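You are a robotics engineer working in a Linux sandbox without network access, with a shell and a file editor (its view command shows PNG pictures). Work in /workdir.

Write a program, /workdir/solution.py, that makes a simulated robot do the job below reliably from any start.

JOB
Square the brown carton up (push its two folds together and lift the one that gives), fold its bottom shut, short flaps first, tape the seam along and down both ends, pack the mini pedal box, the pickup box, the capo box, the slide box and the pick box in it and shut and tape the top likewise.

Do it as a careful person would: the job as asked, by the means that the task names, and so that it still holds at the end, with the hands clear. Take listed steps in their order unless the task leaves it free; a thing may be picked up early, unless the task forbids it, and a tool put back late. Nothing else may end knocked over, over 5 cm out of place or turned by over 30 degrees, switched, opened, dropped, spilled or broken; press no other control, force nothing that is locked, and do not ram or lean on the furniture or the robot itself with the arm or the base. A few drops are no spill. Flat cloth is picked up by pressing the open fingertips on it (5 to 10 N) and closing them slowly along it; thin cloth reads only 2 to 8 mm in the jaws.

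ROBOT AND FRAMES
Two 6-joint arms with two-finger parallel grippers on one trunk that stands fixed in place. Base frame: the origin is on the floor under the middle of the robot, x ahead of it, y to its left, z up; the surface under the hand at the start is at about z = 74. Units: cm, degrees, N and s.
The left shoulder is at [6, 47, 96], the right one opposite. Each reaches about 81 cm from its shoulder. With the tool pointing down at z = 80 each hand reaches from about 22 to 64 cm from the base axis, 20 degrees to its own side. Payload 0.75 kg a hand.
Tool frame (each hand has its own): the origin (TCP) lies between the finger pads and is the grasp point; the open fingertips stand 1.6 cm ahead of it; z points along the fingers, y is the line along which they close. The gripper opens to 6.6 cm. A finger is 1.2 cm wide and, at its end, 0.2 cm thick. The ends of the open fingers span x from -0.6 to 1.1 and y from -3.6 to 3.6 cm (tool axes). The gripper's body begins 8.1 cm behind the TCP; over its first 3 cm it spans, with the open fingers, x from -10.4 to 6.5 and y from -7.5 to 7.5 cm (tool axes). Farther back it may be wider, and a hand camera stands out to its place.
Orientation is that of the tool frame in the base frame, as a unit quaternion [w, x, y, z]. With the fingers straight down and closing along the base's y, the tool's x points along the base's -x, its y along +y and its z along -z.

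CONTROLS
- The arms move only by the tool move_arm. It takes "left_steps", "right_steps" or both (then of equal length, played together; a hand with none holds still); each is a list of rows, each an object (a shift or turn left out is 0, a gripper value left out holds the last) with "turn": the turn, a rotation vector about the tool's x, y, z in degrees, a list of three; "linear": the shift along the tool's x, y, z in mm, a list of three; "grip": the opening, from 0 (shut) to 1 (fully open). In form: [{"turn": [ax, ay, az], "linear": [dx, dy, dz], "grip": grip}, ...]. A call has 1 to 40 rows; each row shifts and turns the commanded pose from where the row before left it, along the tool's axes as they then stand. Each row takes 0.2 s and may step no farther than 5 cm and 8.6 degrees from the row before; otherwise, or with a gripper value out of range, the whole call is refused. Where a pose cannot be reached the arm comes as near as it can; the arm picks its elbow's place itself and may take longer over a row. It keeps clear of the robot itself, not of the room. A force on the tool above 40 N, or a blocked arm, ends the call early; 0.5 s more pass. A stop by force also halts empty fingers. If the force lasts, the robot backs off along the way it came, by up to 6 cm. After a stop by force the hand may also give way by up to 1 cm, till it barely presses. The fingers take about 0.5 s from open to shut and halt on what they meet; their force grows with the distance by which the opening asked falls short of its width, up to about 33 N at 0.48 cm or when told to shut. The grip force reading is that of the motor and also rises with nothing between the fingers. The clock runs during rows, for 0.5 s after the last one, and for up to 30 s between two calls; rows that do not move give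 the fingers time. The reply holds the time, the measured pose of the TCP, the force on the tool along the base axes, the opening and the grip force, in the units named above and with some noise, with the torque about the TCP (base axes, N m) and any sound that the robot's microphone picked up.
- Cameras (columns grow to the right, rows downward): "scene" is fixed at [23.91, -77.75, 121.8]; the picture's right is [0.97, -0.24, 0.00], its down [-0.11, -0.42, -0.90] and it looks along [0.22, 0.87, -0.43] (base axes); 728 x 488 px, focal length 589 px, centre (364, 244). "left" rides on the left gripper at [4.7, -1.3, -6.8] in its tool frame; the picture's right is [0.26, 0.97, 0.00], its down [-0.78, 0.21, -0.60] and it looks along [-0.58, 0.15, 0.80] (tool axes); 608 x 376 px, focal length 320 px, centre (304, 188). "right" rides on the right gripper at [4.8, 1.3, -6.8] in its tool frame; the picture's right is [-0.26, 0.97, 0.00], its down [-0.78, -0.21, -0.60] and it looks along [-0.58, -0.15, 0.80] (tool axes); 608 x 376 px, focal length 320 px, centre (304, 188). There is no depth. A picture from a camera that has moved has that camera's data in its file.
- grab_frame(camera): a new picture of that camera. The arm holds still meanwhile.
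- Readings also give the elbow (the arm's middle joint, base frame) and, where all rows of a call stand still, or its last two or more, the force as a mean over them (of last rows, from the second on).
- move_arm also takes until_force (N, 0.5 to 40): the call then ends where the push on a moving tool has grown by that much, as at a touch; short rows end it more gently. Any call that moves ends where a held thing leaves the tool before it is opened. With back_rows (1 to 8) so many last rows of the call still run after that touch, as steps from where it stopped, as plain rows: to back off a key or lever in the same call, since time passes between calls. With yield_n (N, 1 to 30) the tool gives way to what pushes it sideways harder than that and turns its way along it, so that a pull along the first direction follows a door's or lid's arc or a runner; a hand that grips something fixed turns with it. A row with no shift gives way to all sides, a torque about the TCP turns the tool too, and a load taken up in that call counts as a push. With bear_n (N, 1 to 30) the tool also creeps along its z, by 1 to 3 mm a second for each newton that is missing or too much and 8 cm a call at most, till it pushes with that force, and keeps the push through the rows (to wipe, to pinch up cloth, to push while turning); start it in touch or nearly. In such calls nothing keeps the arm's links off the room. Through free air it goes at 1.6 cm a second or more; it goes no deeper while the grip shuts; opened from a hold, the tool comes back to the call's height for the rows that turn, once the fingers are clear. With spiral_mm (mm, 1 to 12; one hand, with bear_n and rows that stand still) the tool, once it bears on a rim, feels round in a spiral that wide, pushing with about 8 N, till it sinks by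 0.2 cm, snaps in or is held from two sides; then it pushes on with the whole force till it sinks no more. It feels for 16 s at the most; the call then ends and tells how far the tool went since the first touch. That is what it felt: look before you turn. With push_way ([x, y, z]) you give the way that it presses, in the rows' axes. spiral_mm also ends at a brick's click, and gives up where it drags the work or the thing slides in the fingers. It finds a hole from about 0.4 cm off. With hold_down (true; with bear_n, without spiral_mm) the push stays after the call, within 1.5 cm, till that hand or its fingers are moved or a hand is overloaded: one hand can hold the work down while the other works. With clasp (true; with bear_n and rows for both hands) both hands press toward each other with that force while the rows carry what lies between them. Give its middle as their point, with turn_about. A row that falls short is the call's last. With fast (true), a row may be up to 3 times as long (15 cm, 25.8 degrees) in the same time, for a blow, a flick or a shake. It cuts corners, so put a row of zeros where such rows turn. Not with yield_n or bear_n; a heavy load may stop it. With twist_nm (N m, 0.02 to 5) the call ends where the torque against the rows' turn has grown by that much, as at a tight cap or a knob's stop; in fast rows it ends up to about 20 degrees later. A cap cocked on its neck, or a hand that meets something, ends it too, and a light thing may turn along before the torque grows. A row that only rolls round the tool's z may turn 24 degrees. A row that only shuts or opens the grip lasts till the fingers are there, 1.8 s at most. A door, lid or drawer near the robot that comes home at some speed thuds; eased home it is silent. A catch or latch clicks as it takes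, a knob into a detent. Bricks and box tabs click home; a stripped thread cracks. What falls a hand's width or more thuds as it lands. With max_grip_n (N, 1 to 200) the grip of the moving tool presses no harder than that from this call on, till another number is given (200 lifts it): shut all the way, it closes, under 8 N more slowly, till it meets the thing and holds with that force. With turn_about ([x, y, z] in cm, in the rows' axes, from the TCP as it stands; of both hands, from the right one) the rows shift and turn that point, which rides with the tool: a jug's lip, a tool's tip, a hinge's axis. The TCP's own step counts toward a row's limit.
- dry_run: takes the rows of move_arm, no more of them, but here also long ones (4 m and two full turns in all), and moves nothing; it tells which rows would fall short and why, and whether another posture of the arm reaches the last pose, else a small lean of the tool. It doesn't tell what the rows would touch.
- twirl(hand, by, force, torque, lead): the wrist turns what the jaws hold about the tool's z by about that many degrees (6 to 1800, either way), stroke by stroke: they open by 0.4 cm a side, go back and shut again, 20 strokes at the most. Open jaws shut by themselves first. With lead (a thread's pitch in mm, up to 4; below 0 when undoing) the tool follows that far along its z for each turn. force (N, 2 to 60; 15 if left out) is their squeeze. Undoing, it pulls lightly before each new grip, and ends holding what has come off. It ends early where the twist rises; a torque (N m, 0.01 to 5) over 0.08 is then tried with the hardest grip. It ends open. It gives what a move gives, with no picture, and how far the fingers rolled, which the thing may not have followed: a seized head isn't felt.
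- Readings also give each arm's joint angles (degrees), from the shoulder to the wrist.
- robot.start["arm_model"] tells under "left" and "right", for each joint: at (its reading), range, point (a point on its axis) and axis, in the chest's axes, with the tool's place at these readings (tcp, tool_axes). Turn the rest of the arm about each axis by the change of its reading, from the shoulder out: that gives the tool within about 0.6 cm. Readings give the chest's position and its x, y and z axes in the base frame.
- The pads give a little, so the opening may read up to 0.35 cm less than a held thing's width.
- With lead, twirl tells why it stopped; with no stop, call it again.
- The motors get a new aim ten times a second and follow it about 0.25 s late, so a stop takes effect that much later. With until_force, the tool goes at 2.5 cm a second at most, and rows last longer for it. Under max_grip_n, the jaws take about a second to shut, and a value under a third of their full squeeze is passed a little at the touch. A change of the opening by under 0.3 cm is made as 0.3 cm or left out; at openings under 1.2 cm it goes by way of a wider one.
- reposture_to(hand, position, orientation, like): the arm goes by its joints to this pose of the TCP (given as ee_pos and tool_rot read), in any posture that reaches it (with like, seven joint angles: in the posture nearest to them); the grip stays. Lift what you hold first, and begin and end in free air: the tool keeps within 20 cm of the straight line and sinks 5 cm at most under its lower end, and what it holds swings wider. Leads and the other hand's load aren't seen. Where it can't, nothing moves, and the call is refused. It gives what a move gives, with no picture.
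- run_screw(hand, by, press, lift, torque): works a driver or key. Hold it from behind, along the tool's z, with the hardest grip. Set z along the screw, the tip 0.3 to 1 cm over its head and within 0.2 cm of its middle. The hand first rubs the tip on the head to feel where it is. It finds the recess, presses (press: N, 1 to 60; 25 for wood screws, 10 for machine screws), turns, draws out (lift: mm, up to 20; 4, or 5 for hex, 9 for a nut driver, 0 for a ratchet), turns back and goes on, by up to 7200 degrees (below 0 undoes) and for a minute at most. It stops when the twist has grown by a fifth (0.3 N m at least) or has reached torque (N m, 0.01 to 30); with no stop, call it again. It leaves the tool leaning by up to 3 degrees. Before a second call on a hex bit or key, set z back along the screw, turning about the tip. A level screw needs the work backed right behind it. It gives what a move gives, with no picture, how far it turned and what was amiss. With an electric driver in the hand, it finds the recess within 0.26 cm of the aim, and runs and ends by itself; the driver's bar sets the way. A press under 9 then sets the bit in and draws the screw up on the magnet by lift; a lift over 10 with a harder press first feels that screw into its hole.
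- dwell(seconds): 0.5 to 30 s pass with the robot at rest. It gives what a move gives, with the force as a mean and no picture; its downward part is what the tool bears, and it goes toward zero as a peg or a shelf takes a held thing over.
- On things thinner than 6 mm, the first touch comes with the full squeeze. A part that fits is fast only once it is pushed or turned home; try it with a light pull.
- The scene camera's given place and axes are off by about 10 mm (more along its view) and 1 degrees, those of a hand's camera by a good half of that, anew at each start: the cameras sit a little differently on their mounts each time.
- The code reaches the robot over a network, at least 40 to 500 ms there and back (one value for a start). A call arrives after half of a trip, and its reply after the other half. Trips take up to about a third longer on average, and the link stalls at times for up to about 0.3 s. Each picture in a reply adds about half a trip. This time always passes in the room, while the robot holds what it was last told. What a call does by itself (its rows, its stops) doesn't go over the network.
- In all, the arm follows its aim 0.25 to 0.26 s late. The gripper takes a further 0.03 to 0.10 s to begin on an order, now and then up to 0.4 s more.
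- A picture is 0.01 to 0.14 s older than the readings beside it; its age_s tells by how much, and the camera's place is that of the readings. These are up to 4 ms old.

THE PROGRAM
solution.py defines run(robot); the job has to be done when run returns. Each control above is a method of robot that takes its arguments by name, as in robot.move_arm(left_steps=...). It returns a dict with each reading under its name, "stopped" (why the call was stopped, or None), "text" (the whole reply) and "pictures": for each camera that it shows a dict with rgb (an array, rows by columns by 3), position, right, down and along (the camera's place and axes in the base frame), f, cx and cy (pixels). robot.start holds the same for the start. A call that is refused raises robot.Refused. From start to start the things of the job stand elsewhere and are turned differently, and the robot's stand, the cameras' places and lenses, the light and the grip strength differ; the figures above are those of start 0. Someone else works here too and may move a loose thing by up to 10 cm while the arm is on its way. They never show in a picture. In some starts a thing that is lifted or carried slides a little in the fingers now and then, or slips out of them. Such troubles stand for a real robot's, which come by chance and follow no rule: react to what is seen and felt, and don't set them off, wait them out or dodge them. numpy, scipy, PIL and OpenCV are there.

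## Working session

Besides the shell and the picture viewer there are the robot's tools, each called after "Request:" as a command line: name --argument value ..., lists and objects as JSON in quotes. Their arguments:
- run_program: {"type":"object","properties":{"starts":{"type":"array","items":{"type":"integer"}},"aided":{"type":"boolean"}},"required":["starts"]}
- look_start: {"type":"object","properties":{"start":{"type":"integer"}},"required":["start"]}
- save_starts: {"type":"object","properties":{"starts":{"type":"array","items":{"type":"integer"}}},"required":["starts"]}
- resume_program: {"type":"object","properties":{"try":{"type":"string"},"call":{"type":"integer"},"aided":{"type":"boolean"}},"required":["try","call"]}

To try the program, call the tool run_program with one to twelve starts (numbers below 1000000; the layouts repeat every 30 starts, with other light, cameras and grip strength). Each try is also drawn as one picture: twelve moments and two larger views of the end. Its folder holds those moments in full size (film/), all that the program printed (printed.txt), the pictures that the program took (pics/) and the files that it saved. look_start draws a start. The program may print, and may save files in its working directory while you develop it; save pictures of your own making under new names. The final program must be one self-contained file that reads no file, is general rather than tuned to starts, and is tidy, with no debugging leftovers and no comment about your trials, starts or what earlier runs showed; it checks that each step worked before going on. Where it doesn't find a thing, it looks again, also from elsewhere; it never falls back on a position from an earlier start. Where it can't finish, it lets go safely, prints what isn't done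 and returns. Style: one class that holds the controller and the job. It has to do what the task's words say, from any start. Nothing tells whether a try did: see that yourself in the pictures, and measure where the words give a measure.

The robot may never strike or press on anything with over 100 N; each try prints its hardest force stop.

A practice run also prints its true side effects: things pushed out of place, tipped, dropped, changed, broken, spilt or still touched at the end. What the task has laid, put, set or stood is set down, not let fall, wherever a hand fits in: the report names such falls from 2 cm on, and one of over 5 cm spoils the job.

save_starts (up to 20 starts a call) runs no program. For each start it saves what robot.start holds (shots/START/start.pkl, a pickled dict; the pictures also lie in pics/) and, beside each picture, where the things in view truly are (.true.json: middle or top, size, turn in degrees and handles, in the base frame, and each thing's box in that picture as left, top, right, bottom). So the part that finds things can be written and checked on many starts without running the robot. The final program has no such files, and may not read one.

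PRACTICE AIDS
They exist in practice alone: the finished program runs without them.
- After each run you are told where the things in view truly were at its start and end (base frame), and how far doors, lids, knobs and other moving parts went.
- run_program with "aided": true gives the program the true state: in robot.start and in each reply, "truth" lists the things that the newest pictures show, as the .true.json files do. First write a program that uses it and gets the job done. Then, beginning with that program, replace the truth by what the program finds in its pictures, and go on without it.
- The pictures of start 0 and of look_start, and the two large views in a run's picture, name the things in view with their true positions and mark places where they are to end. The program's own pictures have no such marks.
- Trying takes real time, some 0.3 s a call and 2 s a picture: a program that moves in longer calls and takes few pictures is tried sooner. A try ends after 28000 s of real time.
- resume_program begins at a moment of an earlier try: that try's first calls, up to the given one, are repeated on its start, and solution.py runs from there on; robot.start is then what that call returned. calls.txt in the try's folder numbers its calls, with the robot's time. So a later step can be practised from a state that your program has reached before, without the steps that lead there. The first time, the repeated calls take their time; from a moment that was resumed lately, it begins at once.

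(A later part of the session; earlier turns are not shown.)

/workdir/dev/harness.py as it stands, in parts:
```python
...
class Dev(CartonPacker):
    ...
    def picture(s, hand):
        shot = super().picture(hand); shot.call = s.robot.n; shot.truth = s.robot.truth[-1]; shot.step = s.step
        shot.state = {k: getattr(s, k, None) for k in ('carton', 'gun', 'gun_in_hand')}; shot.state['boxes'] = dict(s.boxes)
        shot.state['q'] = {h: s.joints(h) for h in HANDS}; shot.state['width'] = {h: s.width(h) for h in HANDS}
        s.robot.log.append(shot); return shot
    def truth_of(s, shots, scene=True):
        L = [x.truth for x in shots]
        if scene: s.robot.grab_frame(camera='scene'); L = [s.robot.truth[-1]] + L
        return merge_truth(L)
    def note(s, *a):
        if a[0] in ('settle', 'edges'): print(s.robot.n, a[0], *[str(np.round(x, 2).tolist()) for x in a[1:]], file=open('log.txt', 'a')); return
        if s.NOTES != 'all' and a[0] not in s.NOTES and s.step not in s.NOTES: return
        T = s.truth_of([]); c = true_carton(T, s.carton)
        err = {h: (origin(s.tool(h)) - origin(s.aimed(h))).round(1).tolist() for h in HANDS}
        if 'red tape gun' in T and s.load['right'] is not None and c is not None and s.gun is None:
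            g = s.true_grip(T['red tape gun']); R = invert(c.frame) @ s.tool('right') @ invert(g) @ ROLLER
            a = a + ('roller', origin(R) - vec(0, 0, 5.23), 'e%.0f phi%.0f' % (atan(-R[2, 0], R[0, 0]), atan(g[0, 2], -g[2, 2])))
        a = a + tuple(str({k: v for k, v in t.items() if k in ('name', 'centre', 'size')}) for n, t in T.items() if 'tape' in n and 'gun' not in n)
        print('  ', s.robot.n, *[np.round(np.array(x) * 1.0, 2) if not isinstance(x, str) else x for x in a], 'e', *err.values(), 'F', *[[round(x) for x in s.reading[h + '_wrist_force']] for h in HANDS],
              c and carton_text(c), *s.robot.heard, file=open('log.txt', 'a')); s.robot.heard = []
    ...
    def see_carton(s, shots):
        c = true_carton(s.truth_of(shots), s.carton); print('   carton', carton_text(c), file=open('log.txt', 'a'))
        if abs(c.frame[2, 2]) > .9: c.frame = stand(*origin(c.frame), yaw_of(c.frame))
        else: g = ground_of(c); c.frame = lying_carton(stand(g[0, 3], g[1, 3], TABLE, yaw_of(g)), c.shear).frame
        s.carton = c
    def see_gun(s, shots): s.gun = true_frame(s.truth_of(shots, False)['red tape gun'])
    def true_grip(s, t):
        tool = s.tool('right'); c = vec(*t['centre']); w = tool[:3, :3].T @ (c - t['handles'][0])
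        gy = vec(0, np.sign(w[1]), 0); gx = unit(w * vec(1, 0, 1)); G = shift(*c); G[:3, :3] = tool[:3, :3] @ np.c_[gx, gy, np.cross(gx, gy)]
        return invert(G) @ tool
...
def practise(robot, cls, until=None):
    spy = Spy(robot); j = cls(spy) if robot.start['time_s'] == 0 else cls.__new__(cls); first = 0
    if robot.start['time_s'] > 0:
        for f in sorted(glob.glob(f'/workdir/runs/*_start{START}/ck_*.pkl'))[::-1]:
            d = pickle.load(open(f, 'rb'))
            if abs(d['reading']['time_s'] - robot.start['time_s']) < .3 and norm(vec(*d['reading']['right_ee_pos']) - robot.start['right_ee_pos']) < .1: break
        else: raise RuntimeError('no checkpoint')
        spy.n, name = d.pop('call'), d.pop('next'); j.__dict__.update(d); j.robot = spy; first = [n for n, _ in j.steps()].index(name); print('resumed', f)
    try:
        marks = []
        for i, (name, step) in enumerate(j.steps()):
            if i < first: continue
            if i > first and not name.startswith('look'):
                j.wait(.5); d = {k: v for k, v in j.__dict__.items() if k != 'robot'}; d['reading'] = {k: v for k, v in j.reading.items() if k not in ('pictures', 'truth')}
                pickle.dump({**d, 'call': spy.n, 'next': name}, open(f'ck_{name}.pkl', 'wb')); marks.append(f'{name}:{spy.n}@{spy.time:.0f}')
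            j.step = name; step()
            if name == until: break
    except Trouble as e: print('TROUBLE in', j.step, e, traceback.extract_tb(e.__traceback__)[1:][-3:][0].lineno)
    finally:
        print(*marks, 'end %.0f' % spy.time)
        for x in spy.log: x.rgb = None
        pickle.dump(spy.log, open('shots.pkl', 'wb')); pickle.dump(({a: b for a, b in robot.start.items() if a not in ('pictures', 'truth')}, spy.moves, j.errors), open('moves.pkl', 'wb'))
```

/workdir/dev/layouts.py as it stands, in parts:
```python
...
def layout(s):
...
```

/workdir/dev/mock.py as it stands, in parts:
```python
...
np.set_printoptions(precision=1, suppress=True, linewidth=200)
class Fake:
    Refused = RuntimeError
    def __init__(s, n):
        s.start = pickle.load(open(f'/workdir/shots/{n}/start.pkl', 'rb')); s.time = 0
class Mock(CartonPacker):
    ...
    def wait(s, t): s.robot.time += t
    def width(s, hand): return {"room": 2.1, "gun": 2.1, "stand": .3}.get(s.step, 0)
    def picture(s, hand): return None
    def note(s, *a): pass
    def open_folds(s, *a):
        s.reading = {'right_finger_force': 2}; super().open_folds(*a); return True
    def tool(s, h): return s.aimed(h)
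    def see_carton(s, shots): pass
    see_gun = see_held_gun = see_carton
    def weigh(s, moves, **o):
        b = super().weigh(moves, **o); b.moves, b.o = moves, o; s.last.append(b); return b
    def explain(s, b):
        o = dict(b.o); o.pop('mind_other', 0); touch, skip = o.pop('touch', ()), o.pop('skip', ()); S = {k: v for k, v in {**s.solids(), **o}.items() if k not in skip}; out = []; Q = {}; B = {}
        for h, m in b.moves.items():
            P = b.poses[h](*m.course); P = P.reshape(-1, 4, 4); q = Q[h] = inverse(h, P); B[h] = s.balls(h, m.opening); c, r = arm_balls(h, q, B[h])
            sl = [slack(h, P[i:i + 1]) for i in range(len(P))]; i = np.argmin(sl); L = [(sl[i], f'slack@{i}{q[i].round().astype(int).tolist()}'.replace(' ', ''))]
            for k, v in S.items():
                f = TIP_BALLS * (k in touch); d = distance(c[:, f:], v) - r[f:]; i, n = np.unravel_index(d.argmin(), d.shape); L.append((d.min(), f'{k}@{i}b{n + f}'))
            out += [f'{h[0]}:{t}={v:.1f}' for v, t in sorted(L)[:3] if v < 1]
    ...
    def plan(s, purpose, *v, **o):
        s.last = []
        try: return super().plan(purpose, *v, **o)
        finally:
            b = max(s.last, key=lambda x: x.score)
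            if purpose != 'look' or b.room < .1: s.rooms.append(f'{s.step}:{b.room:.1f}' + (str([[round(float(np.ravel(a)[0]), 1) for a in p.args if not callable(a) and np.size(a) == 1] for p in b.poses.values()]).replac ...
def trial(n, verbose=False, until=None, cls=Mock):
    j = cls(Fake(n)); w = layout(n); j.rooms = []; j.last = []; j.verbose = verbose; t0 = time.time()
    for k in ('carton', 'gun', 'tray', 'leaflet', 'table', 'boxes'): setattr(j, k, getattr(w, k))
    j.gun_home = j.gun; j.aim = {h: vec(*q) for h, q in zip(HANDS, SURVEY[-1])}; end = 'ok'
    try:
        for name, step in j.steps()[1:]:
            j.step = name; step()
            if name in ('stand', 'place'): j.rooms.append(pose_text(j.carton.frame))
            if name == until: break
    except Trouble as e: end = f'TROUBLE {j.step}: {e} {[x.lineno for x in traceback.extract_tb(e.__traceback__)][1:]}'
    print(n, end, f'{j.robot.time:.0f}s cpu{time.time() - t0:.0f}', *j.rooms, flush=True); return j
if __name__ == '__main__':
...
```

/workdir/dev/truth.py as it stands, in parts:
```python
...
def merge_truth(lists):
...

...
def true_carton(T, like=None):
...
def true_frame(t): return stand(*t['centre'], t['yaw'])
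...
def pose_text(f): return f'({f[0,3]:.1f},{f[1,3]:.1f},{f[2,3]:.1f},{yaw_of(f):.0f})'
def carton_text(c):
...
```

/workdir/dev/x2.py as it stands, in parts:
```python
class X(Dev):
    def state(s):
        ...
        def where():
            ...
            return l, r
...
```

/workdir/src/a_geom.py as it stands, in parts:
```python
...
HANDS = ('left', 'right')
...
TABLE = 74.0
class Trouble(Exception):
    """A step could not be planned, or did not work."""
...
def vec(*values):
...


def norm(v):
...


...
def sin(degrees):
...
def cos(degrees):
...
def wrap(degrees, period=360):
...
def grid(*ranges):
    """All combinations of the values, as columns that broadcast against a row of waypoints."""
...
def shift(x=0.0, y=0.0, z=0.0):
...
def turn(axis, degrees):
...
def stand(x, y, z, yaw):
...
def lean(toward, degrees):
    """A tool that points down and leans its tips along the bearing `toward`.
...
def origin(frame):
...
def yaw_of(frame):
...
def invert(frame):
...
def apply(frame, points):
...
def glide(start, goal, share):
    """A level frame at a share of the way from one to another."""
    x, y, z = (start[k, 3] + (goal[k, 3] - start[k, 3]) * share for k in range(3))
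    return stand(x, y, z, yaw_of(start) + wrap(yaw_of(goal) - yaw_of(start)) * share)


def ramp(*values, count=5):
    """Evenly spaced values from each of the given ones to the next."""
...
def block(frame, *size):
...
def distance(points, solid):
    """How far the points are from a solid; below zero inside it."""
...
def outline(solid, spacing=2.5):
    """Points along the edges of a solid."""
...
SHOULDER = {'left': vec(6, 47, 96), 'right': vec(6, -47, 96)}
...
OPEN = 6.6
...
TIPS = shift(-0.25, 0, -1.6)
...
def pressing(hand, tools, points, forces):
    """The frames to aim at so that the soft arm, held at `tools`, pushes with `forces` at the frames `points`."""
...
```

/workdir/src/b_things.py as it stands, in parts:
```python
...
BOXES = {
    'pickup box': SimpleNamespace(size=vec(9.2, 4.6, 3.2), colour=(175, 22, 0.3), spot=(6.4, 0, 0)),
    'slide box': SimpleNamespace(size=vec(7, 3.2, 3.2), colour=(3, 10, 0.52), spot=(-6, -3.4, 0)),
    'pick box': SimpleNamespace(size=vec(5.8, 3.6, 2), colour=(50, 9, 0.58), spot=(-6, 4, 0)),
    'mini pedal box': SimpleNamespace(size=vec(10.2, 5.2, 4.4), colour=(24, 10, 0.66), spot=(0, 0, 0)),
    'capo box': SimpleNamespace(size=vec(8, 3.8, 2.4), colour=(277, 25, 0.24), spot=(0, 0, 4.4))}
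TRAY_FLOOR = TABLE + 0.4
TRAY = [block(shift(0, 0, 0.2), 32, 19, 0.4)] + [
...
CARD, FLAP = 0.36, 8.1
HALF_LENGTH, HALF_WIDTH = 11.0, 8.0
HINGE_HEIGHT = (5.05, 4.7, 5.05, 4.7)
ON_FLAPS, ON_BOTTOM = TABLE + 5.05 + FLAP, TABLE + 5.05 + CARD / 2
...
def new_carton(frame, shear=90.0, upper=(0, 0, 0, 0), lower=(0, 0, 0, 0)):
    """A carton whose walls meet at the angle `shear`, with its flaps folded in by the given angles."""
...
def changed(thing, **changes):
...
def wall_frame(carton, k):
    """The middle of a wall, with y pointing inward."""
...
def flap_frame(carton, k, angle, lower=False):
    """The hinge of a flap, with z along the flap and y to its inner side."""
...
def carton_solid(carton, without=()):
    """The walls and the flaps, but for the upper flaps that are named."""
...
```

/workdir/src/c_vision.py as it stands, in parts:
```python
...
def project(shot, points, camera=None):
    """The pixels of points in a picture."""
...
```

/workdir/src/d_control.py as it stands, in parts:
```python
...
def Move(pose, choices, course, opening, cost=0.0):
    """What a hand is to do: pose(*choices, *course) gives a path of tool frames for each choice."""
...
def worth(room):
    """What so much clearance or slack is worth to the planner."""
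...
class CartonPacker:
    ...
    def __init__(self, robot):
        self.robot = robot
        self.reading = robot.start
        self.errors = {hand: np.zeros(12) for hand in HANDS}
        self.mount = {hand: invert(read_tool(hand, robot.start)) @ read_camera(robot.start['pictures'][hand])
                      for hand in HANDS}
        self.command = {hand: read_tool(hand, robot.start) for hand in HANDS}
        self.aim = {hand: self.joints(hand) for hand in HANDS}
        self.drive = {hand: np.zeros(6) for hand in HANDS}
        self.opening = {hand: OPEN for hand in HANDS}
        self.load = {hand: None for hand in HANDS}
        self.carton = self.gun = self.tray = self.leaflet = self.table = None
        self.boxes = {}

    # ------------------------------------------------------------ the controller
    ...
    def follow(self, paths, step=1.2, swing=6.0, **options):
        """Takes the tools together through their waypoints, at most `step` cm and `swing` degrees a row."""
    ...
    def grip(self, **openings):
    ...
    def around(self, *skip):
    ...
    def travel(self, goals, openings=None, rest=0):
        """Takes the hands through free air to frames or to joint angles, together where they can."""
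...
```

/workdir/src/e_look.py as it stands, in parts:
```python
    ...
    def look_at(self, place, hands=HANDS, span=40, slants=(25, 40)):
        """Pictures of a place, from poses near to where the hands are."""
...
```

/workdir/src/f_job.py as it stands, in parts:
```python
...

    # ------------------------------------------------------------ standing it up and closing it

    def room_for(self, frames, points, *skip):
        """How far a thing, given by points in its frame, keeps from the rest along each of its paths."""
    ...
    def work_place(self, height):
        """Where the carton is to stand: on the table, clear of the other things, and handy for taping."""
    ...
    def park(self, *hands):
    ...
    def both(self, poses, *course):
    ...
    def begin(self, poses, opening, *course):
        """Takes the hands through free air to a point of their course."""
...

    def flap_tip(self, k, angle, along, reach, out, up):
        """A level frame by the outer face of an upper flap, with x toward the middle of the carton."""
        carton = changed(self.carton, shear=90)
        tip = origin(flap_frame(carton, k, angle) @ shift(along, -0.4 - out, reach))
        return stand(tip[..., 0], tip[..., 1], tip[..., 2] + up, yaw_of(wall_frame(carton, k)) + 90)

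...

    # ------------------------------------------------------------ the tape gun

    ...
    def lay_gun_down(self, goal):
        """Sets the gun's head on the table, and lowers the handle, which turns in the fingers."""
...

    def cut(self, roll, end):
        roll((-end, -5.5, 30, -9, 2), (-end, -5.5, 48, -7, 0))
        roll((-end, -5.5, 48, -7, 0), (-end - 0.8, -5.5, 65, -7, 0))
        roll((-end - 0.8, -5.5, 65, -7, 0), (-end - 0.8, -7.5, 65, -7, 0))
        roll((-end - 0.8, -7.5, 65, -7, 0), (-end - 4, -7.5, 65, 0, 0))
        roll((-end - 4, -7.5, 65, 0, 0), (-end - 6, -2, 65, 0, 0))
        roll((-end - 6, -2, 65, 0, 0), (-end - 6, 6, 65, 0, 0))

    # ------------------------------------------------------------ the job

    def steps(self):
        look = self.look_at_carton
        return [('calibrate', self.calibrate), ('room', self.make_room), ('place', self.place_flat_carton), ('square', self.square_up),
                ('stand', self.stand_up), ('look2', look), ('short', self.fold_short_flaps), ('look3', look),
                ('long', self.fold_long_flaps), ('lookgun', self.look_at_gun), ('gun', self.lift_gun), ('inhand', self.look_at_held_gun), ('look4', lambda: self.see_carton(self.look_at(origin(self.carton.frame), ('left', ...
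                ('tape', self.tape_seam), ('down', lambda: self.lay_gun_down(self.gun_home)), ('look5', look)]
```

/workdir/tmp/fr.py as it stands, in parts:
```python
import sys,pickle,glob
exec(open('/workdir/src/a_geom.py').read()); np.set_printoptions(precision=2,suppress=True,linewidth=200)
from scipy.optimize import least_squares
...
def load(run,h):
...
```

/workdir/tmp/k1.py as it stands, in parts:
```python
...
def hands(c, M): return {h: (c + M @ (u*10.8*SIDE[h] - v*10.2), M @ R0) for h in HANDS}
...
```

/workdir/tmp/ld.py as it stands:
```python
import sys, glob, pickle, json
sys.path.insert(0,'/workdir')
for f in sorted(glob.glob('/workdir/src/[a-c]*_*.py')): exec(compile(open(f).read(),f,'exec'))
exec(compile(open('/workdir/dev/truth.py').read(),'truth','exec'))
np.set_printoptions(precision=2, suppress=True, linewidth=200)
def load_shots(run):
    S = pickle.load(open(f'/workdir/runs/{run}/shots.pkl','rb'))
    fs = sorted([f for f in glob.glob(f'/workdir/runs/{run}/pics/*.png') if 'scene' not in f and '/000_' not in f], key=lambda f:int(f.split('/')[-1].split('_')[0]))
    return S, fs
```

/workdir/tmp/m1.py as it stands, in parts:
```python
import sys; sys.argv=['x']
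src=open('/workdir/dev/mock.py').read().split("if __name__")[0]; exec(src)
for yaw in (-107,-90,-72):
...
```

View /workdir/tmp/s.png

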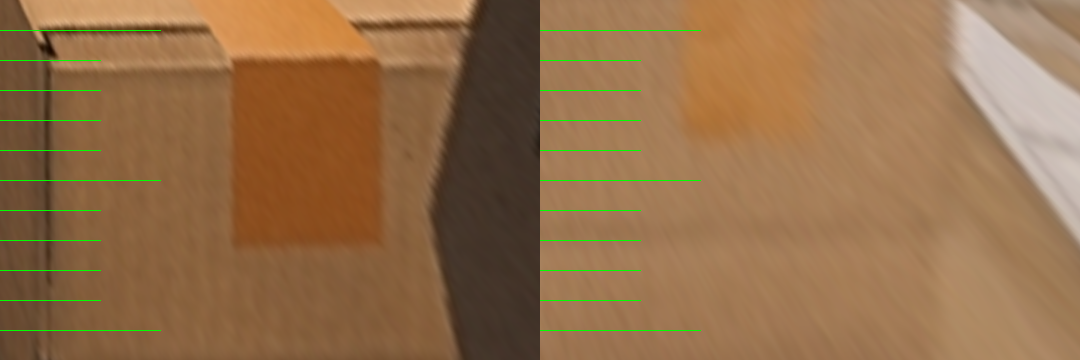

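```bash
cd /workdir; cat >> tmp/ld.py <<'EOF'
def wire(im, s, solid, col=(0,255,0), Z=1):
    for fr,h in solid:
        C=np.array(list(itertools.product((-1,1),repeat=3)))
        p=(project(s,apply(fr,C*h))+.5)*Z-.5
        for i in range(8):
            for j in range(i):
                if np.abs(C[i]-C[j]).sum()==2: cv2.line(im,tuple(np.round(p[i]*16).astype(int).tolist()),tuple(np.round(p[j]*16).astype(int).tolist()),col,1,cv2.LINE_AA,4)
EOF
cat > tmp/ov.py <<'EOF'
exec(open('/workdir/tmp/ld.py').read())
run=sys.argv[1]; S,fs=load_shots(run); out=[]
T=merge_truth([s.truth for s in S[-2:]]); c=true_carton(T,S[-1].state['carton']); print(carton_text(c),c.miss)
for s,f in list(zip(S,fs))[-2:]:
    im=cv2.resize(cv2.imread(f),None,fx=2,fy=2,interpolation=cv2.INTER_CUBIC); wire(im,s,[block(c.frame,22.72,16.72,10.46)],Z=2); out.append(im[:,300:950]); print(s.joints, origin(s.camera))
cv2.imwrite('/workdir/tmp/s.png',np.hstack(out))
EOF
python3 tmp/ov.py 057_start0
```

```text
(41.1,-14.0,87.1,-42) up1.00 sh90 U[90, 90, 90, 90] L[1, 0, 1, 0] 0.08312637003993473
[-48.81  21.93  54.5   -5.74  92.58  46.78] [ 34.97  15.   114.  ]
[  11.84  -20.01  109.02   11.27   57.91 -140.82] [ 40.33 -42.4  116.03]
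```

View /workdir/tmp/s.png

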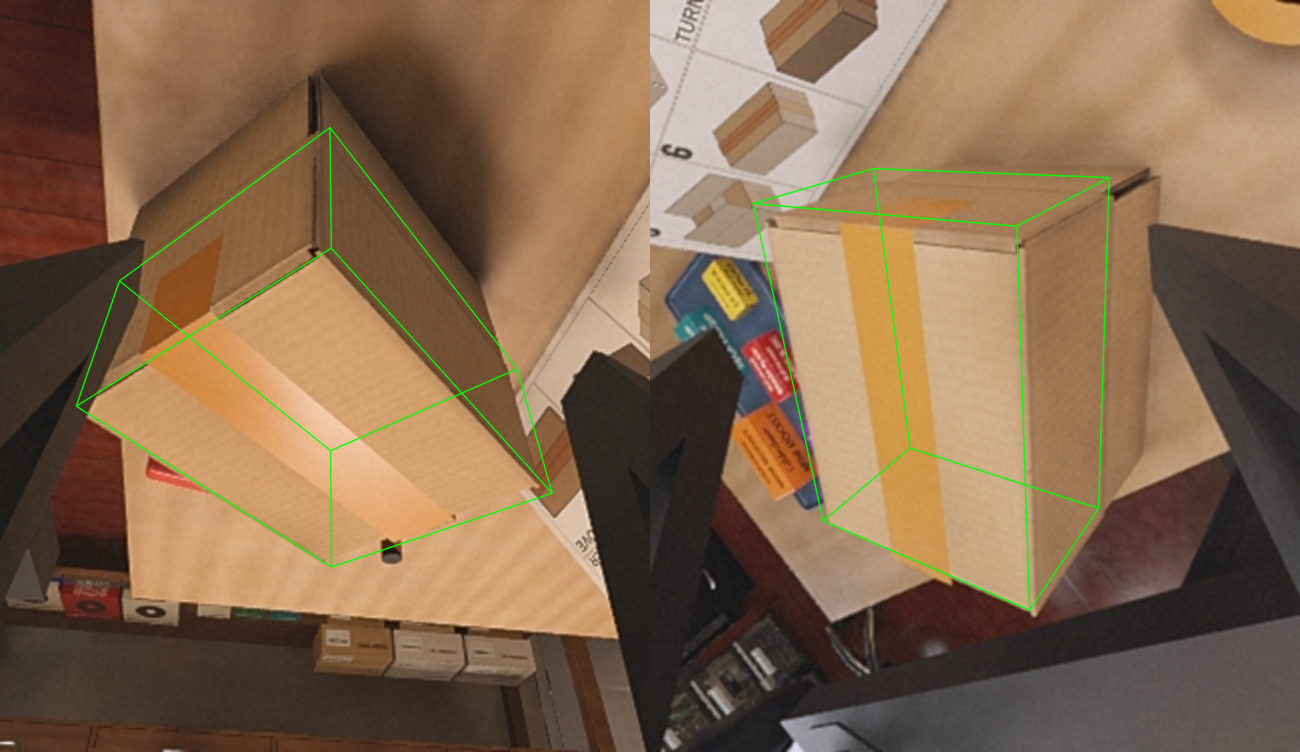

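```bash
cd /workdir
cat dev/layouts.py; python3 - <<'EOF'
exec(open('/workdir/tmp/ld.py').read()); exec(open('/workdir/dev/layouts.py').read())
for n in range(30):
    w=layout(n); P=lambda f:'%.0f,%.0f,%.0f'%(f[0,3],f[1,3],yaw_of(f))
    print(n,'tb',np.round(w.table).astype(int).tolist(),'tray',P(w.tray),'leaf',P(w.leaflet),'gun',P(w.gun),'|',*[P(w.boxes[k]) for k in ('mini pedal box','pickup box','capo box','slide box','pick box')])
EOF
```

```text
import json, glob, os, pickle
EDGE=[24.5,25,21,22,23,19,19,23,15,17,17,22,19,15,21,24,14,18,14,24,25,14,21,14,19,20,19,24,20,18]
FOOT=[61,62,61,60,60,57,56,59,51,54,54,61,56,52,60,63,51,57,52,64,63,51,58,51,57,56,57,62,58,57]
def layout_truth(s):
    L = [json.load(open(f))['things'] for k in (s, s + 30, s + 60) for f in glob.glob(f'/workdir/shots/{k}/pics/*.true.json')]
    for f in glob.glob('/workdir/runs/*/survey.pkl'):
        if int(f.split('start')[1].split('/')[0]) % 30 == s:
            g = f.replace('survey.pkl', 'survey_truth.json')
            if not os.path.exists(g): json.dump(pickle.load(open(f, 'rb'))['truth'], open(g, 'w'))
    for f in glob.glob('/workdir/runs/*/survey_truth.json'):
        if int(f.split('start')[1].split('/')[0]) % 30 == s: L += json.load(open(f))
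    return merge_truth(L)
def fake_gun(c, s):
    P = outline(GUN_HEAD + GUN_HANDLE); S = carton_solid(c)
    for y in np.arange(-25, -90, -.5):
        g = stand(FOOT[s] - 15, y, GUN_MIDDLE, s * 7 % 30 - 15)
        if distance(apply(g, P), S).min() > 1 + s * 3 % 7 and y < c.frame[1, 3] - 15: return g
def layout(s):
    T = layout_truth(s); w = SimpleNamespace(); c = true_carton(T)
    g = ground_of(c); w.carton = lying_carton(stand(g[0, 3], g[1, 3], TABLE, yaw_of(g)), 2); g = ground_of(w.carton)
    w.boxes = {k: true_frame(T[k]) for k in BOXES if k in T}
    P = np.array([origin(f) for f in w.boxes.values()]); y = yaw_of(list(w.boxes.values())[0])
    w.tray = true_tray(T['blue order tray']) if 'blue order tray' in T else stand(*P.mean(0)[:2], TABLE, y)
    w.leaflet = true_leaflet(T['carton leaflet']) if 'carton leaflet' in T else stand(FOOT[s], -13, TABLE, 0)
    w.gun = true_frame(T['red tape gun']) if 'red tape gun' in T else fake_gun(w.carton, s)
    w.table = (EDGE[s], 100, -85, 55); w.known = [k for k in ('blue order tray', 'carton leaflet', 'red tape gun') if k in T]
    return w
0 tb [24, 100, -85, 55] tray 55,21,-7 leaf 62,-13,0 gun 43,-42,-13 | 48,27,-7 62,25,-7 44,18,-9 55,17,-9 64,16,-6
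1 tb [25, 100, -85, 55] tray 58,27,-14 leaf 62,-13,0 gun 47,-49,-8 | 53,34,-14 66,31,-14 48,26,-16 58,23,-16 68,21,-13
2 tb [21, 100, -85, 55] tray 48,24,-38 leaf 58,-16,0 gun 46,-54,-1 | 45,32,-38 56,23,-38 37,27,-40 46,20,-40 53,14,-37
3 tb [22, 100, -85, 55] tray 50,26,-179 leaf 62,-14,6 gun 46,-47,-8 | 57,21,-179 43,21,-179 60,30,179 49,30,179 39,30,-178
4 tb [23, 100, -85, 55] tray 59,25,96 leaf 60,-13,0 gun 45,-52,13 | 54,17,96 52,31,96 63,15,94 62,26,94 61,35,97
5 tb [19, 100, -85, 55] tray 43,25,12 leaf 58,-12,0 gun 40,-47,-2 | 35,28,12 49,30,12 34,18,10 45,20,10 54,22,13
6 tb [19, 100, -85, 55] tray 44,18,-170 leaf 56,-13,0 gun 41,-57,-3 | 52,14,-170 38,12,-170 53,24,-172 42,22,-172 33,20,-169
7 tb [23, 100, -85, 55] tray 46,21,-11 leaf 59,-13,0 gun 44,-48,4 | 40,27,-11 54,24,-11 36,18,-13 46,16,-13 56,15,-10
8 tb [15, 100, -85, 55] tray 39,32,76 leaf 51,-13,0 gun 36,-42,11 | 32,26,76 36,40,76 41,21,74 43,32,74 46,41,77
9 tb [17, 100, -85, 55] tray 43,21,74 leaf 58,-16,0 gun 42,-48,0 | 37,15,74 40,28,74 45,10,72 48,20,72 50,29,75
10 tb [17, 100, -85, 55] tray 37,26,-95 leaf 57,-8,3 gun 43,-37,-2 | 42,32,-95 41,18,-95 34,36,-97 33,25,-97 32,16,-94
11 tb [22, 100, -85, 55] tray 50,30,168 leaf 61,-13,0 gun 46,-48,2 | 56,24,168 42,27,168 61,32,166 50,34,166 40,36,169
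12 tb [19, 100, -85, 55] tray 47,13,-114 leaf 58,-31,0 gun 42,-63,0 | 54,18,-114 49,5,-114 47,24,-116 43,15,-116 39,6,-113
13 tb [15, 100, -85, 55] tray 48,28,72 leaf 53,-16,0 gun 37,-52,-14 | 42,22,72 46,36,72 49,16,70 53,27,70 56,36,73
14 tb [21, 100, -85, 55] tray 56,23,-134 leaf 60,-13,0 gun 45,-53,-7 | 65,25,-134 55,14,-134 60,33,-136 53,25,-136 46,18,-133
15 tb [24, 100, -85, 55] tray 41,30,76 leaf 63,-13,0 gun 48,-41,0 | 35,24,76 39,38,76 43,19,74 46,30,74 48,39,77
16 tb [14, 100, -85, 55] tray 42,18,-12 leaf 52,-17,0 gun 36,-53,7 | 36,25,-12 50,22,-12 31,17,-14 42,15,-14 51,13,-11
17 tb [18, 100, -85, 55] tray 51,30,-138 leaf 57,-13,0 gun 42,-46,14 | 60,31,-138 49,22,-138 56,40,-140 48,32,-140 41,26,-137
18 tb [14, 100, -85, 55] tray 41,7,124 leaf 54,-35,-2 gun 37,-72,-9 | 41,-2,124 33,10,124 50,1,122 44,10,122 39,18,125
19 tb [24, 100, -85, 55] tray 52,26,-60 leaf 64,-13,0 gun 49,-50,-2 | 52,35,-60 59,23,-60 43,33,-62 48,23,-62 53,15,-59
20 tb [25, 100, -85, 55] tray 41,21,98 leaf 64,-21,6 gun 43,-47,-1 | 38,14,98 36,27,98 47,12,96 46,22,96 44,32,99
21 tb [14, 100, -85, 55] tray 45,28,154 leaf 52,-11,2 gun 38,-43,8 | 50,21,154 37,27,154 56,28,152 47,32,152 38,37,155
22 tb [21, 100, -85, 55] tray 53,13,-124 leaf 57,-32,-1 gun 43,-59,-11 | 61,16,-124 53,4,-124 55,24,-126 49,15,-126 44,7,-123
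23 tb [14, 100, -85, 55] tray 40,24,149 leaf 51,-13,0 gun 36,-54,-4 | 43,16,149 31,24,149 51,23,147 41,28,147 33,33,150
24 tb [19, 100, -85, 55] tray 35,28,-91 leaf 57,-13,0 gun 42,-38,3 | 40,35,-91 40,21,-91 31,38,-93 31,28,-93 31,18,-90
25 tb [20, 100, -85, 55] tray 39,25,61 leaf 56,-13,0 gun 41,-54,10 | 31,21,61 38,33,61 38,14,59 43,24,59 48,32,62
26 tb [19, 100, -85, 55] tray 54,26,-19 leaf 57,-12,-1 gun 42,-43,3 | 49,33,-19 62,28,-19 43,25,-21 53,22,-21 62,18,-18
27 tb [24, 100, -85, 55] tray 44,25,117 leaf 62,-13,0 gun 47,-52,-6 | 43,16,117 36,29,117 52,18,115 48,27,115 43,36,118
28 tb [20, 100, -85, 55] tray 41,19,-144 leaf 58,-13,0 gun 43,-54,1 | 50,20,-144 38,11,-144 47,29,-146 38,22,-146 30,17,-143
29 tb [18, 100, -85, 55] tray 49,31,-146 leaf 57,-13,0 gun 42,-47,8 | 58,32,-146 46,24,-146 55,41,-148 46,35,-148 38,29,-145
```

```bash
cd /workdir; python3 - <<'EOF'
p='/workdir/src/f_job.py'; s=open(p).read()
a=s.index("    # ------------------------------------------------------------ standing it up"); b=s.index("    # ------------------------------------------------------------ the tape gun"); c=s.index("    # ------------------------------------------------------------ the job")
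open('/workdir/src/f_square.py','w').write(s[:a].rstrip('\n')+'\n')
open('/workdir/src/g_carton.py','w').write('\n'+s[a:b].rstrip('\n')+'\n')
open('/workdir/src/h_tape.py','w').write('\n'+s[b:c].rstrip('\n')+'\n')
open('/workdir/src/y_steps.py','w').write('\n'+s[c:].rstrip('\n')+'\n')
import os; os.rename(p,'/workdir/tmp/f_job_old.py')

p='/workdir/src/g_carton.py'; s=open(p).read()
a=s.index("    def flap_tip(")
s=s[:a]+'''    def carry_carton(self, purpose, ways, tilts):
        """Clasps the carton's ends between the fingertips of both hands, and takes it along one of the ways.

        A way gives the carton's frames for shares of it. The hands go on pointing down as the carton rolls.
        """
        points, shares = outline(carton_solid(changed(self.carton, frame=np.eye(4)))), np.linspace(0, 1, 13)
        height = -1.5 if min(self.carton.lower) < 45 else 1.5

        def clasp(way, end, first, last, roll, share, gap=0, up=0):
            frame = way(share)
            tilt = frame[..., 2, 2] * np.where(share < 0.5, first, last)
            tips = turn('z', end) @ shift(HALF_LENGTH + CARD + 0.6 * np.abs(sin(tilt)) + gap, 0, height)
            return shift(0, 0, up) @ frame @ tips @ lean(180, 90 - tilt) @ turn('z', roll) @ TIPS

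        first, last, _ = choices = grid(tilts, tilts, (0, 180))
        course = np.r_[0, shares, 1], np.r_[3, 0 * shares, 3], np.r_[6, 0 * shares, 6]
        variants = []
        for way in ways:
            tight = max(0, 1.5 - self.room_for(way(shares[1:-1]), points, 'carton', *self.packed))
            variants.append({hand: Move(partial(clasp, way, end), choices, course, OPEN, 2 * tight + (first + last) / 100)
                             for hand, end in zip(HANDS, (180, 0))})
        poses = self.plan(purpose, *variants, skip=('carton',))
        way = poses['left'].func.args[0] if isinstance(poses['left'].func, partial) else poses['left'].args[0]

        def squeezed(share):
            tools = self.both(poses, share)
            return {hand: pressing(hand, tools[hand], tools[hand] @ invert(TIPS), force * way(share)[..., :3, 0])
                    for hand, force in zip(HANDS, (8, -8))}

        self.begin(poses, OPEN, 0, 3, 6)
        self.follow(self.both(poses, 0, vec(3, 0.5)), step=1.5)
        self.follow(squeezed(vec(0)), step=0.5, rest=1)
        self.note('clasped')
        self.follow(squeezed(np.linspace(0, 0.5, 25)), step=1.5)
        self.note('half')
        self.follow(squeezed(np.linspace(0.5, 1, 25)), step=1.5, rest=2)
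        self.note('carried')
        self.follow(self.both(poses, 1, vec(0.5, 3, 3), vec(0, 0, 6)), free=True)

    def turn_over(self):
        """Rolls the carton over in the air, and sets it down on its taped bottom."""
        start, goal = self.carton.frame, self.packing_place()

        def way(roll, x, y, yaw, share):
            rolled = roll * np.clip((share - 0.12) / 0.76, 0, 1)
            out = np.clip(np.minimum(share, 1 - share) / 0.3, 0, 1)
            level = glide(start, goal, share)
            level = glide(level, stand(x, y, 0, yaw), out)
            low = 8.4 * np.abs(sin(rolled)) + np.maximum((ON_FLAPS - TABLE) * cos(rolled), (TABLE - ON_BOTTOM) * cos(rolled))
            high = np.maximum(low + 3, np.interp(share, (0.5, 0.9), (19, 8)))
            z = TABLE + low + (high - low) * np.clip(np.minimum(share, 1 - share) / 0.12, 0, 1)
            return stand(level[..., 0, 3], level[..., 1, 3], z, yaw_of(level)) @ turn('x', rolled)

        self.carry_carton('turn the carton over', [partial(way, *middle) for middle in itertools.product(
            (180, -180), (36,), (-12, -20), (-60, -80))], (25, 35, 45, 55))
        self.carton = new_carton(goal, lower=[90] * 4)

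    def move_carton(self, goal):
        self.carry_carton('move the carton', [partial(glide, self.carton.frame, goal)], (25, 35, 45, 55))
        self.carton = changed(self.carton, frame=goal)

    def flap_tip(self, k, angle, reach, out, up, side=1):
        """A level frame where fingertips meet an upper flap's outer (side 1) or inner face, with x toward that face.

        Where the flap leans toward the fingers, they meet its edge with their tapered sides.
        """
        carton = changed(self.carton, shear=90)
        tip = origin(flap_frame(carton, k, angle) @ shift(0, -0.4 * side, reach))
        early = (FLAP - reach) * np.maximum((0.5 - 0.2 * side) * cos(angle) - side * sin(angle), 0)
        return stand(tip[..., 0], tip[..., 1], tip[..., 2] + up, yaw_of(wall_frame(carton, k)) + 90 * side) @ shift(-early - out)

    def with_flaps(self, walls, angles):
        """The carton with two of its upper flaps at an angle, or going through several."""
        return changed(self.carton, upper=[angles if k in walls else a for k, a in enumerate(self.carton.upper)])

    def fold_short_flaps(self):
        """Pushes both short flaps in together, and so far down that they come to rest about level."""
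        first = min(self.carton.upper[1::2])

        def push(k, tilt, slant, more, roll, angle, out=0, up=0):
            tip = self.flap_tip(k, angle, np.interp(angle, (60, 120, 150), (6, 4.5, 3.3)), out, up)
            return tip @ turn('x', tilt) @ lean(0, slant + more * np.interp(angle, (90, 135), (1, 0))) @ turn('z', roll) @ TIPS

        tilt, slant, more, roll = choices = grid((-18, -9, 0, 9, 18), (3, 8, 13, 17, 22), (0, 18), (-90, 0, 90, 180))
        # Leaning farther, the finger's tapered side would meet the crease.
        cost = 9 * (slant > np.select([roll == 0, roll == 180], [22, 17], 13)) + np.abs(tilt) / 40 + slant / 60
        course = vec(first, first, first, 50, 95, 142), vec(2.5, 2.5, 0, 0, 0, 0), vec(6, 0, 0, 0, 0, 0)
        moves = {hand: Move(partial(push, k), choices, course, 0, cost) for hand, k in zip(HANDS, (3, 1))}
        poses = self.plan('fold the short flaps', moves, touch=('carton',), skip=self.packed,
                          carton=carton_solid(self.with_flaps((1, 3), course[0])))
        self.begin(poses, 0, first, 2.5, 6)
        self.follow(self.both(poses, first, vec(2.5, 0)), step=1.5)
        self.follow(self.both(poses, ramp(first, 165, count=20)), step=1)
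        self.wait(10)
        self.note('shorts')
        self.follow(self.both(poses, ramp(165, 60, count=7)), step=1.5)
        self.follow(self.both(poses, 60, 2, 6), step=2.5, free=True)
        self.carton = changed(self.with_flaps((1, 3), 85), shear=90)

    def bend_flaps(self, walls, pushed, rest):
        """Pushes two facing flaps in or out together, and holds them till their creases have set."""
        side = np.sign(pushed)
        first = side * min(side * self.carton.upper[k] for k in walls)

        def push(k, bearing, slant, roll, angle, out=0, up=0):
            return self.flap_tip(k, angle, 6.4, out, up, side) @ lean(bearing, slant) @ turn('z', roll) @ TIPS

        bearing, slant, roll = choices = grid(range(-140, 141, 20), (12, 22, 32, 44, 54), (-90, 0, 90, 180))
        course = vec(first, first, first, 45 * side, 90 * side), vec(2, 2, 0, 0, 0), vec(6, 0, 0, 0, 0)
        cost = np.abs(bearing) / 300 + np.maximum(-slant * cos(bearing) - 8, 0) / 10 + (roll % 180) / 300
        moves = {hand: Move(partial(push, k), choices, course, 0, cost) for hand, k in zip(HANDS, walls)}
        poses = self.plan('bend the flaps', moves, touch=('carton',), carton=carton_solid(self.with_flaps(walls, course[0])))
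        self.begin(poses, 0, first, 2, 6)
        self.follow(self.both(poses, first, vec(2, 0)), step=1.5)
        self.follow(self.both(poses, ramp(first, 35 * side, count=8)), step=0.8, rest=12 * (side > 0))
        self.note('half')
        self.follow(self.both(poses, ramp(35 * side, pushed, count=8)), step=1)
        self.wait(10)
        self.note('bent')
        self.follow(self.both(poses, ramp(pushed, 35 * side)), step=1.5)
        self.follow(self.both(poses, 35 * side, 1, 5), step=2.5, free=True)
        self.carton = self.with_flaps(walls, rest)
'''
open(p,'w').write(s)

open('/workdir/src/i_pack.py','w').write('''
    # ------------------------------------------------------------ packing

    def staging_room(self, cartons):
        """Places on the table where a box can change hands, and the room that each has beside each opened carton."""
        x, y = grid(np.arange(24, 50, 1.5), np.arange(-14, 20, 1.5))
        places = np.c_[x, y, np.full(len(x), TABLE + 1)]
        reach = np.minimum(*[62 - norm(places[:, :2] - SHOULDER[hand][:2]) for hand in HANDS])
        room = np.minimum.reduce([reach / 2, x[:, 0] - self.table[0] - 4, distance(places, self.around('table', 'carton', *BOXES)) - 5])
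        shadow = [block(np.eye(4), 34, 16, 99), block(np.eye(4), 22, 28, 99)]
        return places, np.minimum(room, (distance(apply(invert(cartons), places), shadow) - 8) / 2)

    def packing_place(self):
        """Where the carton has room to spread its flaps, and leaves room for the boxes to change hands."""
        x, y, yaw = grid(np.arange(31, 46, 2), np.arange(-31, -8, 1.5), range(-55, -29, 8))
        frames = stand(x, y, ON_BOTTOM, yaw)
        spread = outline(carton_solid(new_carton(np.eye(4), upper=[-80] * 4, lower=[90] * 4)), 6)
        room = np.minimum(self.room_for(frames, spread, 'carton') - 1.5,
                          x[:, 0] - self.table[0] - 11 * cos(yaw[:, 0]) + 8 * sin(yaw[:, 0]) + 1)
        staging = self.staging_room(frames[:, 0])[1].max(-1)
        cost = np.hypot(x - 37, (y + 14) / 1.5) + np.abs(yaw + 40) / 5
        return frames[np.argmax(10 * np.minimum(room, 1) + 5 * np.minimum(staging, 1.5) - cost[:, 0]), 0]

    def box_move(self, name, start, goal, high):
        """A hand's ways to take a box by its sides and set it down; `start` gives where the box is."""
        _, width, height = BOXES[name].size

        def hold(slant, roll, half_turn, tilt_start, tilt_goal, placed, up=0):
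            placed = np.asarray(placed)
            tilt = np.where(placed, tilt_goal, tilt_start)
            box = np.where(placed[..., None, None], goal @ turn('z', half_turn), start())
            tips = shift(0, 0, max(height / 2 - 1.9, 1 - height / 2)) @ lean(0, slant) @ turn('z', roll)
            return shift(0, 0, up + width / 2 * np.abs(sin(tilt))) @ box @ turn('x', tilt) @ tips @ TIPS

        tilts = (-14, -7, 0, 7, 14)
        slant, _, _, tilt_start, tilt_goal = choices = grid((-45, -33, -22, -14, -7, 0, 7, 14, 22, 33, 45), (0, 180), (0, 180), tilts, tilts)
        cost = np.abs(slant) / 60 + np.abs(tilt_start) / 9 + np.abs(tilt_goal) / 20
        return Move(hold, choices, (vec(0, 0, 1, 1), vec(9, 0, 0, high)), width + 1, cost)

    def spot_of(self, name):
        along, across, above = BOXES[name].spot
        return self.carton.frame @ shift(along, across, 1.5 * CARD - HINGE_HEIGHT[0] + above + BOXES[name].size[2] / 2)

    def transfer(self, hand, name, hold, high):
        """Picks a box up and sets it down."""
        width = BOXES[name].size[1]
        self.travel({hand: hold(0, 9)[0]}, {hand: min(width + 2.4, OPEN)}, rest=1)
        self.see_box(name, [self.picture(hand)])
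        self.follow({hand: hold(0, vec(5, 0))}, step=1.5, rest=1)
        self.grip(**{hand: 0})
        self.note('gripped', name, self.width(hand))
        if not -0.5 < self.width(hand) - width < 0.3:
            raise Trouble(f'the {name} is not between the fingers')
        in_hand = invert(hold(0)[0]) @ self.boxes[name]
        self.follow({hand: hold(0, 9)}, step=2, free=True)
        self.load[hand] = outline([block(in_hand, *BOXES[name].size)], 4)
        del self.boxes[name]
        self.travel({hand: hold(1, high)[0]})
        self.follow({hand: hold(1, vec(high / 2 + 1, 2))}, step=2)
        self.follow({hand: hold(1, 0)}, step=0.7, rest=1)
        self.note('down', name)
        self.load[hand], self.boxes[name] = None, hold(1)[0] @ in_hand
        self.grip(**{hand: width + 0.7})
        self.follow({hand: hold(1, vec(2, high))}, step=1.5, free=True)

    def stage(self, name):
        """The left hand puts a box where the right one can take it."""
        places, room = self.staging_room(self.carton.frame)
        x, y, _ = places[np.argmax(room)]
        options = {'skip': (name, *self.packed), 'touch': ('table', 'tray', 'carton'), 'mind_other': False}
        best = []
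        for yaw in range(0, 180, 30):
            goal = stand(x, y, TABLE + BOXES[name].size[2] / 2, yaw)
            bring = self.weigh({'left': self.box_move(name, lambda: self.boxes[name], goal, 7)}, **options)
            pack = self.weigh({'right': self.box_move(name, lambda: goal, self.spot_of(name), 17)}, **options)
            fit = self.room_for(goal[None], outline([block(np.eye(4), *BOXES[name].size)]), name)
            best.append((bring.score + pack.score + worth(fit), goal))
        goal = max(best, key=lambda entry: entry[0])[1]
        self.park('right')
        move = self.box_move(name, lambda: self.boxes[name], goal, 7)
        self.transfer('left', name, self.plan(f'fetch the {name}', {'left': move}, **options)['left'], 7)
        self.park('left')

    def pack(self, name):
        self.stage(name)
        move = self.box_move(name, lambda: self.boxes[name], self.spot_of(name), 17)
        hold = self.plan(f'pack the {name}', {'right': move}, skip=(name, *self.packed), touch=('table', 'tray', 'carton'))['right']
        self.transfer('right', name, hold, 17)
        self.packed.append(name)
        self.note('packed', name)
''')

p='/workdir/src/y_steps.py'
open(p,'w').write('''
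    # ------------------------------------------------------------ the job

    def steps(self):
        look, left = self.look_at_carton, lambda: self.see_carton(self.look_at(origin(self.carton.frame), ('left',)))
        seal = lambda n: [('short' + n, self.fold_short_flaps), ('look', look), ('long' + n, lambda: self.bend_flaps((2, 0), 106, 53))]
        tape = lambda n: [('lookgun', self.look_at_gun), ('gun' + n, self.lift_gun), ('inhand' + n, self.look_at_held_gun), ('look', left),
                          ('tape' + n, self.tape_seam), ('down' + n, lambda: self.lay_gun_down(self.gun_home)), ('look', look)]
        return ([('calibrate', self.calibrate), ('room', self.make_room), ('place', self.place_flat_carton), ('square', self.square_up),
                 ('stand', self.stand_up), ('look', look)] + seal('') + tape('') + [
                    ('flip', self.turn_over), ('look', look), ('outlong', lambda: self.bend_flaps((2, 0), -105, -48)), ('look', look),
                    ('outshort', lambda: self.bend_flaps((3, 1), -105, -48)), ('look', look)]
                + [(name.split()[-2], partial(self.pack, name)) for name in BOXES] + [('look', look)] + seal('2')
                + [('look', look), ('drag', lambda: self.move_carton(self.work_place(ON_BOTTOM)))] + tape('2'))
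''')

p='/workdir/src/b_things.py'; s=open(p).read()
a=s.index("    'pickup box'"); b=s.index("TRAY_FLOOR")
s=s[:a]+'''    'mini pedal box': SimpleNamespace(size=vec(10.2, 5.2, 4.4), colour=(24, 10, 0.66), spot=(-0.4, 0, 0)),
    'pickup box': SimpleNamespace(size=vec(9.2, 4.6, 3.2), colour=(175, 22, 0.3), spot=(6.2, 0, 0)),
    'capo box': SimpleNamespace(size=vec(8, 3.8, 2.4), colour=(277, 25, 0.24), spot=(0, 0, 4.4)),
    'slide box': SimpleNamespace(size=vec(7, 3.2, 3.2), colour=(3, 10, 0.52), spot=(-6.8, 0, 0)),
    'pick box': SimpleNamespace(size=vec(5.8, 3.6, 2), colour=(50, 9, 0.58), spot=(0, 0, 6.8))}
'''+s[b:]
open(p,'w').write(s)
p='/workdir/src/a_geom.py'; s=open(p).read()
s=s.replace("x, y, z = (start[k, 3] + (goal[k, 3] - start[k, 3]) * share for k in range(3))","x, y, z = (start[..., k, 3] + (goal[..., k, 3] - start[..., k, 3]) * share for k in range(3))")
open(p,'w').write(s)
p='/workdir/src/d_control.py'; s=open(p).read()
s=s.replace("        self.boxes = {}\n","        self.boxes, self.packed = {}, []\n")
open(p,'w').write(s)
p='/workdir/src/h_tape.py'; s=open(p).read()
a=s.index("    def cut(")
s=s[:a]+'''    def cut(self, roll, end):
        roll((-end, -5.5, 30, -9, 2), (-end - 0.6, -6, 30, 0, 0), (-end - 0.6, -8.3, 34, 0, 0))
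        roll((-end - 0.6, -8.3, 34, 0, 0), (-end, -8.3, 47, -5, 0))
        roll((-end, -8.3, 47, -5, 0), (-end - 2, -8.3, 62, -5, 0))
        roll((-end - 2, -8.3, 62, -5, 0), (-end - 6, -6, 60, 0, 0))
        roll((-end - 6, -6, 60, 0, 0), (-end - 7, 4, 60, 0, 0))
'''
open(p,'w').write(s)
p='/workdir/dev/mock.py'; s=open(p).read()
s=s.replace("    see_gun = see_held_gun = see_carton\n","    see_gun = see_held_gun = see_carton\n    def see_box(s, name, shots): s.held = BOXES[name].size[1]\n")
s=s.replace('''return {"room": 2.1, "gun": 2.1, "stand": .3}.get(s.step, 0)''','''return {"room": 2.1, "gun": 2.1, "gun2": 2.1, "stand": .3}.get(s.step, getattr(s, 'held', 0))''')
s=s.replace("if name in ('stand', 'place')","if name in ('stand', 'place', 'flip', 'drag')")
open(p,'w').write(s)
p='/workdir/dev/harness.py'; s=open(p).read()
s=s.replace("    def true_grip(s, t):","""    def see_box(s, name, shots):
        T = s.truth_of(shots)
        if name in T:
            f = true_frame(T[name]); old = s.boxes[name]; s.boxes[name] = f if abs(wrap(yaw_of(f) - yaw_of(old))) < 90 else f @ turn('z', 180)
            print('   box', name, pose_text(f), 'was', pose_text(old), file=open('log.txt', 'a'))
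    def true_grip(s, t):""")
s=s.replace("        a = a + tuple(str({k: v for k, v in t.items() if k in ('name', 'centre', 'size')}) for n, t in T.items() if 'tape' in n and 'gun' not in n)\n",
"        if c is not None and s.packed: a = a + tuple(n[:6] + pose_text(invert(c.frame) @ true_frame(T[n])) + 't%d' % T[n]['tilt'] for n in s.packed if n in T)\n")
s=s.replace("j.__dict__.update(d);","j.packed = []; j.__dict__.update(d);")
open(p,'w').write(s)
EOF
time OMP_NUM_THREADS=1 python3 dev/mock.py -v 0
```

```text
0 TROUBLE flip: there is no room to turn the carton over [622, 590, 43, 228] 298s cpu5 room:2.0[[37,-13,0,90]] room:2.0[[0,0,180]] place:2.0[[37,-13,0,90]] place:2.0[[270,0,0]] place:2.0[[37,-13,0,90]] (36.4,-21.0,74.6,-94) square:2.0[[37,-13,0,90]] square:2.0[[0,44,-78],[0,90]] stand:1.7[[-1,3,0,-10,14,0]] (40.0,-14.0,87.1,-40) short:0.9[[3,0,13,18,-90],[1,0,3,0,90]] long:0.7[[2,40,54,0],[0,20,44,0]] gun:2.0[[8,-10]] inhand:2.0[[34,-32,-40,90]] tape:1.5[[-3,0,0,45,0],[0]] tape:0.5[[-4,6,-75,55,0],[0]] {r:carton@4b149=0.6 apart@2=0.5} down:2.0[[8,0]] flip:-19.3[[180,35,25,180],[0,55,35,180]] {l:platform@1b49=-1.9 l:slack@3[-65,19,110,125,10,63]=0.7}
real	0m5.637s
user	0m4.566s
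sys	0m0.885s
```

```bash
cd /workdir; python3 - <<'EOF'
p='/workdir/src/g_carton.py'; s=open(p).read()
s=s.replace('''        def clasp(way, end, first, last, roll, share, gap=0, up=0):
            frame = way(share)
            tilt = frame[..., 2, 2] * np.where(share < 0.5, first, last)
''','''        def clasp(end, way, first, middle, last, roll, share, gap=0, up=0):
            frame = way(share)
            tilt = frame[..., 2, 2] * np.where(share < 0.5, first, last) + frame[..., 2, 1] * middle
''')
s=s.replace("first, last, _ = choices = grid(tilts, tilts, (0, 180))","first, middle, last, _ = choices = grid(tilts, (-40, -20, 0, 20, 40), tilts, (0, 180))")
s=s.replace("Move(partial(clasp, way, end), choices, course, OPEN, 2 * tight + (first + last) / 100)","Move(partial(clasp, end, way), choices, course, OPEN, 2 * tight + (first + np.abs(middle) + last) / 100)")
s=s.replace("way = poses['left'].func.args[0] if isinstance(poses['left'].func, partial) else poses['left'].args[0]","way = poses['left'].args[1]")
s=s.replace("(180, -180), (36,), (-12, -20), (-60, -80))], (25, 35, 45, 55))","(180, -180), (33, 38), (-12, -20), (-25, -45, -90))], (25, 40, 55))")
s=s.replace("shares = outline(carton_solid(changed(self.carton, frame=np.eye(4)))), np.linspace(0, 1, 13)","shares = outline(carton_solid(changed(self.carton, frame=np.eye(4)))), np.linspace(0, 1, 17)")
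open(p,'w').write(s)
p='/workdir/dev/mock.py'; s=open(p).read()
s=s.replace("for a in p.args if not callable(a) and np.size(a) == 1]","for a in [y for x in p.args for y in (x.args if isinstance(x, partial) else [x])] if not callable(a) and np.size(a) == 1]")
s=s.replace("*j.rooms, flush=True)","*[r for r in j.rooms[max([0] + [i for i, r in enumerate(j.rooms) if r.startswith(FROM)][:1]):]], flush=True)").replace("class Fake:","FROM = ([x[2:] for x in sys.argv if x.startswith('f=')] + [''])[0]\nclass Fake:")
open(p,'w').write(s)
EOF
time OMP_NUM_THREADS=1 python3 dev/mock.py -v f=flip 0 3 18
```

```text
0 TROUBLE flip: there is no room to turn the carton over [622, 590, 44, 228] 298s cpu5 flip:-1.3[[180,180,33,-12,-45,25,20,55,0],[0,180,33,-12,-45,55,20,25,180]] {l:platform@10b26=-1.3 l:slack@14[-70,27,102,44,8,108]=0.4 r:slack@18[2,63,43,50,117,-126]=0.9}
3 TROUBLE flip: there is no room to turn the carton over [622, 590, 44, 228] 298s cpu5 flip:-1.3[[180,180,33,-12,-45,25,20,55,0],[0,180,33,-12,-45,25,20,40,180]] {l:platform@10b26=-1.3 l:slack@14[-72,27,102,53,11,96]=0.9 r:slack@18[7,65,30,39,119,-126]=0.6}
18 TROUBLE short: there is no room to fold the short flaps [657, 44, 228] 111s cpu4 room:1.4[[35,-28,14,-90]] place:1.4[[35,-28,14,-90]] place:2.0[[300,0,180]] place:1.4[[35,-28,14,-90]] (34.4,-36.0,74.6,-94) square:1.4[[35,-28,14,-90]] square:1.1[[21,44,78],[0,90]] stand:1.7[[0,3,0,-10,14,0]] (36.0,-22.0,87.1,-40) short:-0.4[[3,-9,22,18,0],[1,0,3,18,-90]] {l:carton@5b33=-0.4 l:slack@5[-71,66,11,4,79,-33]=-0.3}
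real	0m15.163s
user	0m13.117s
sys	0m2.031s
```

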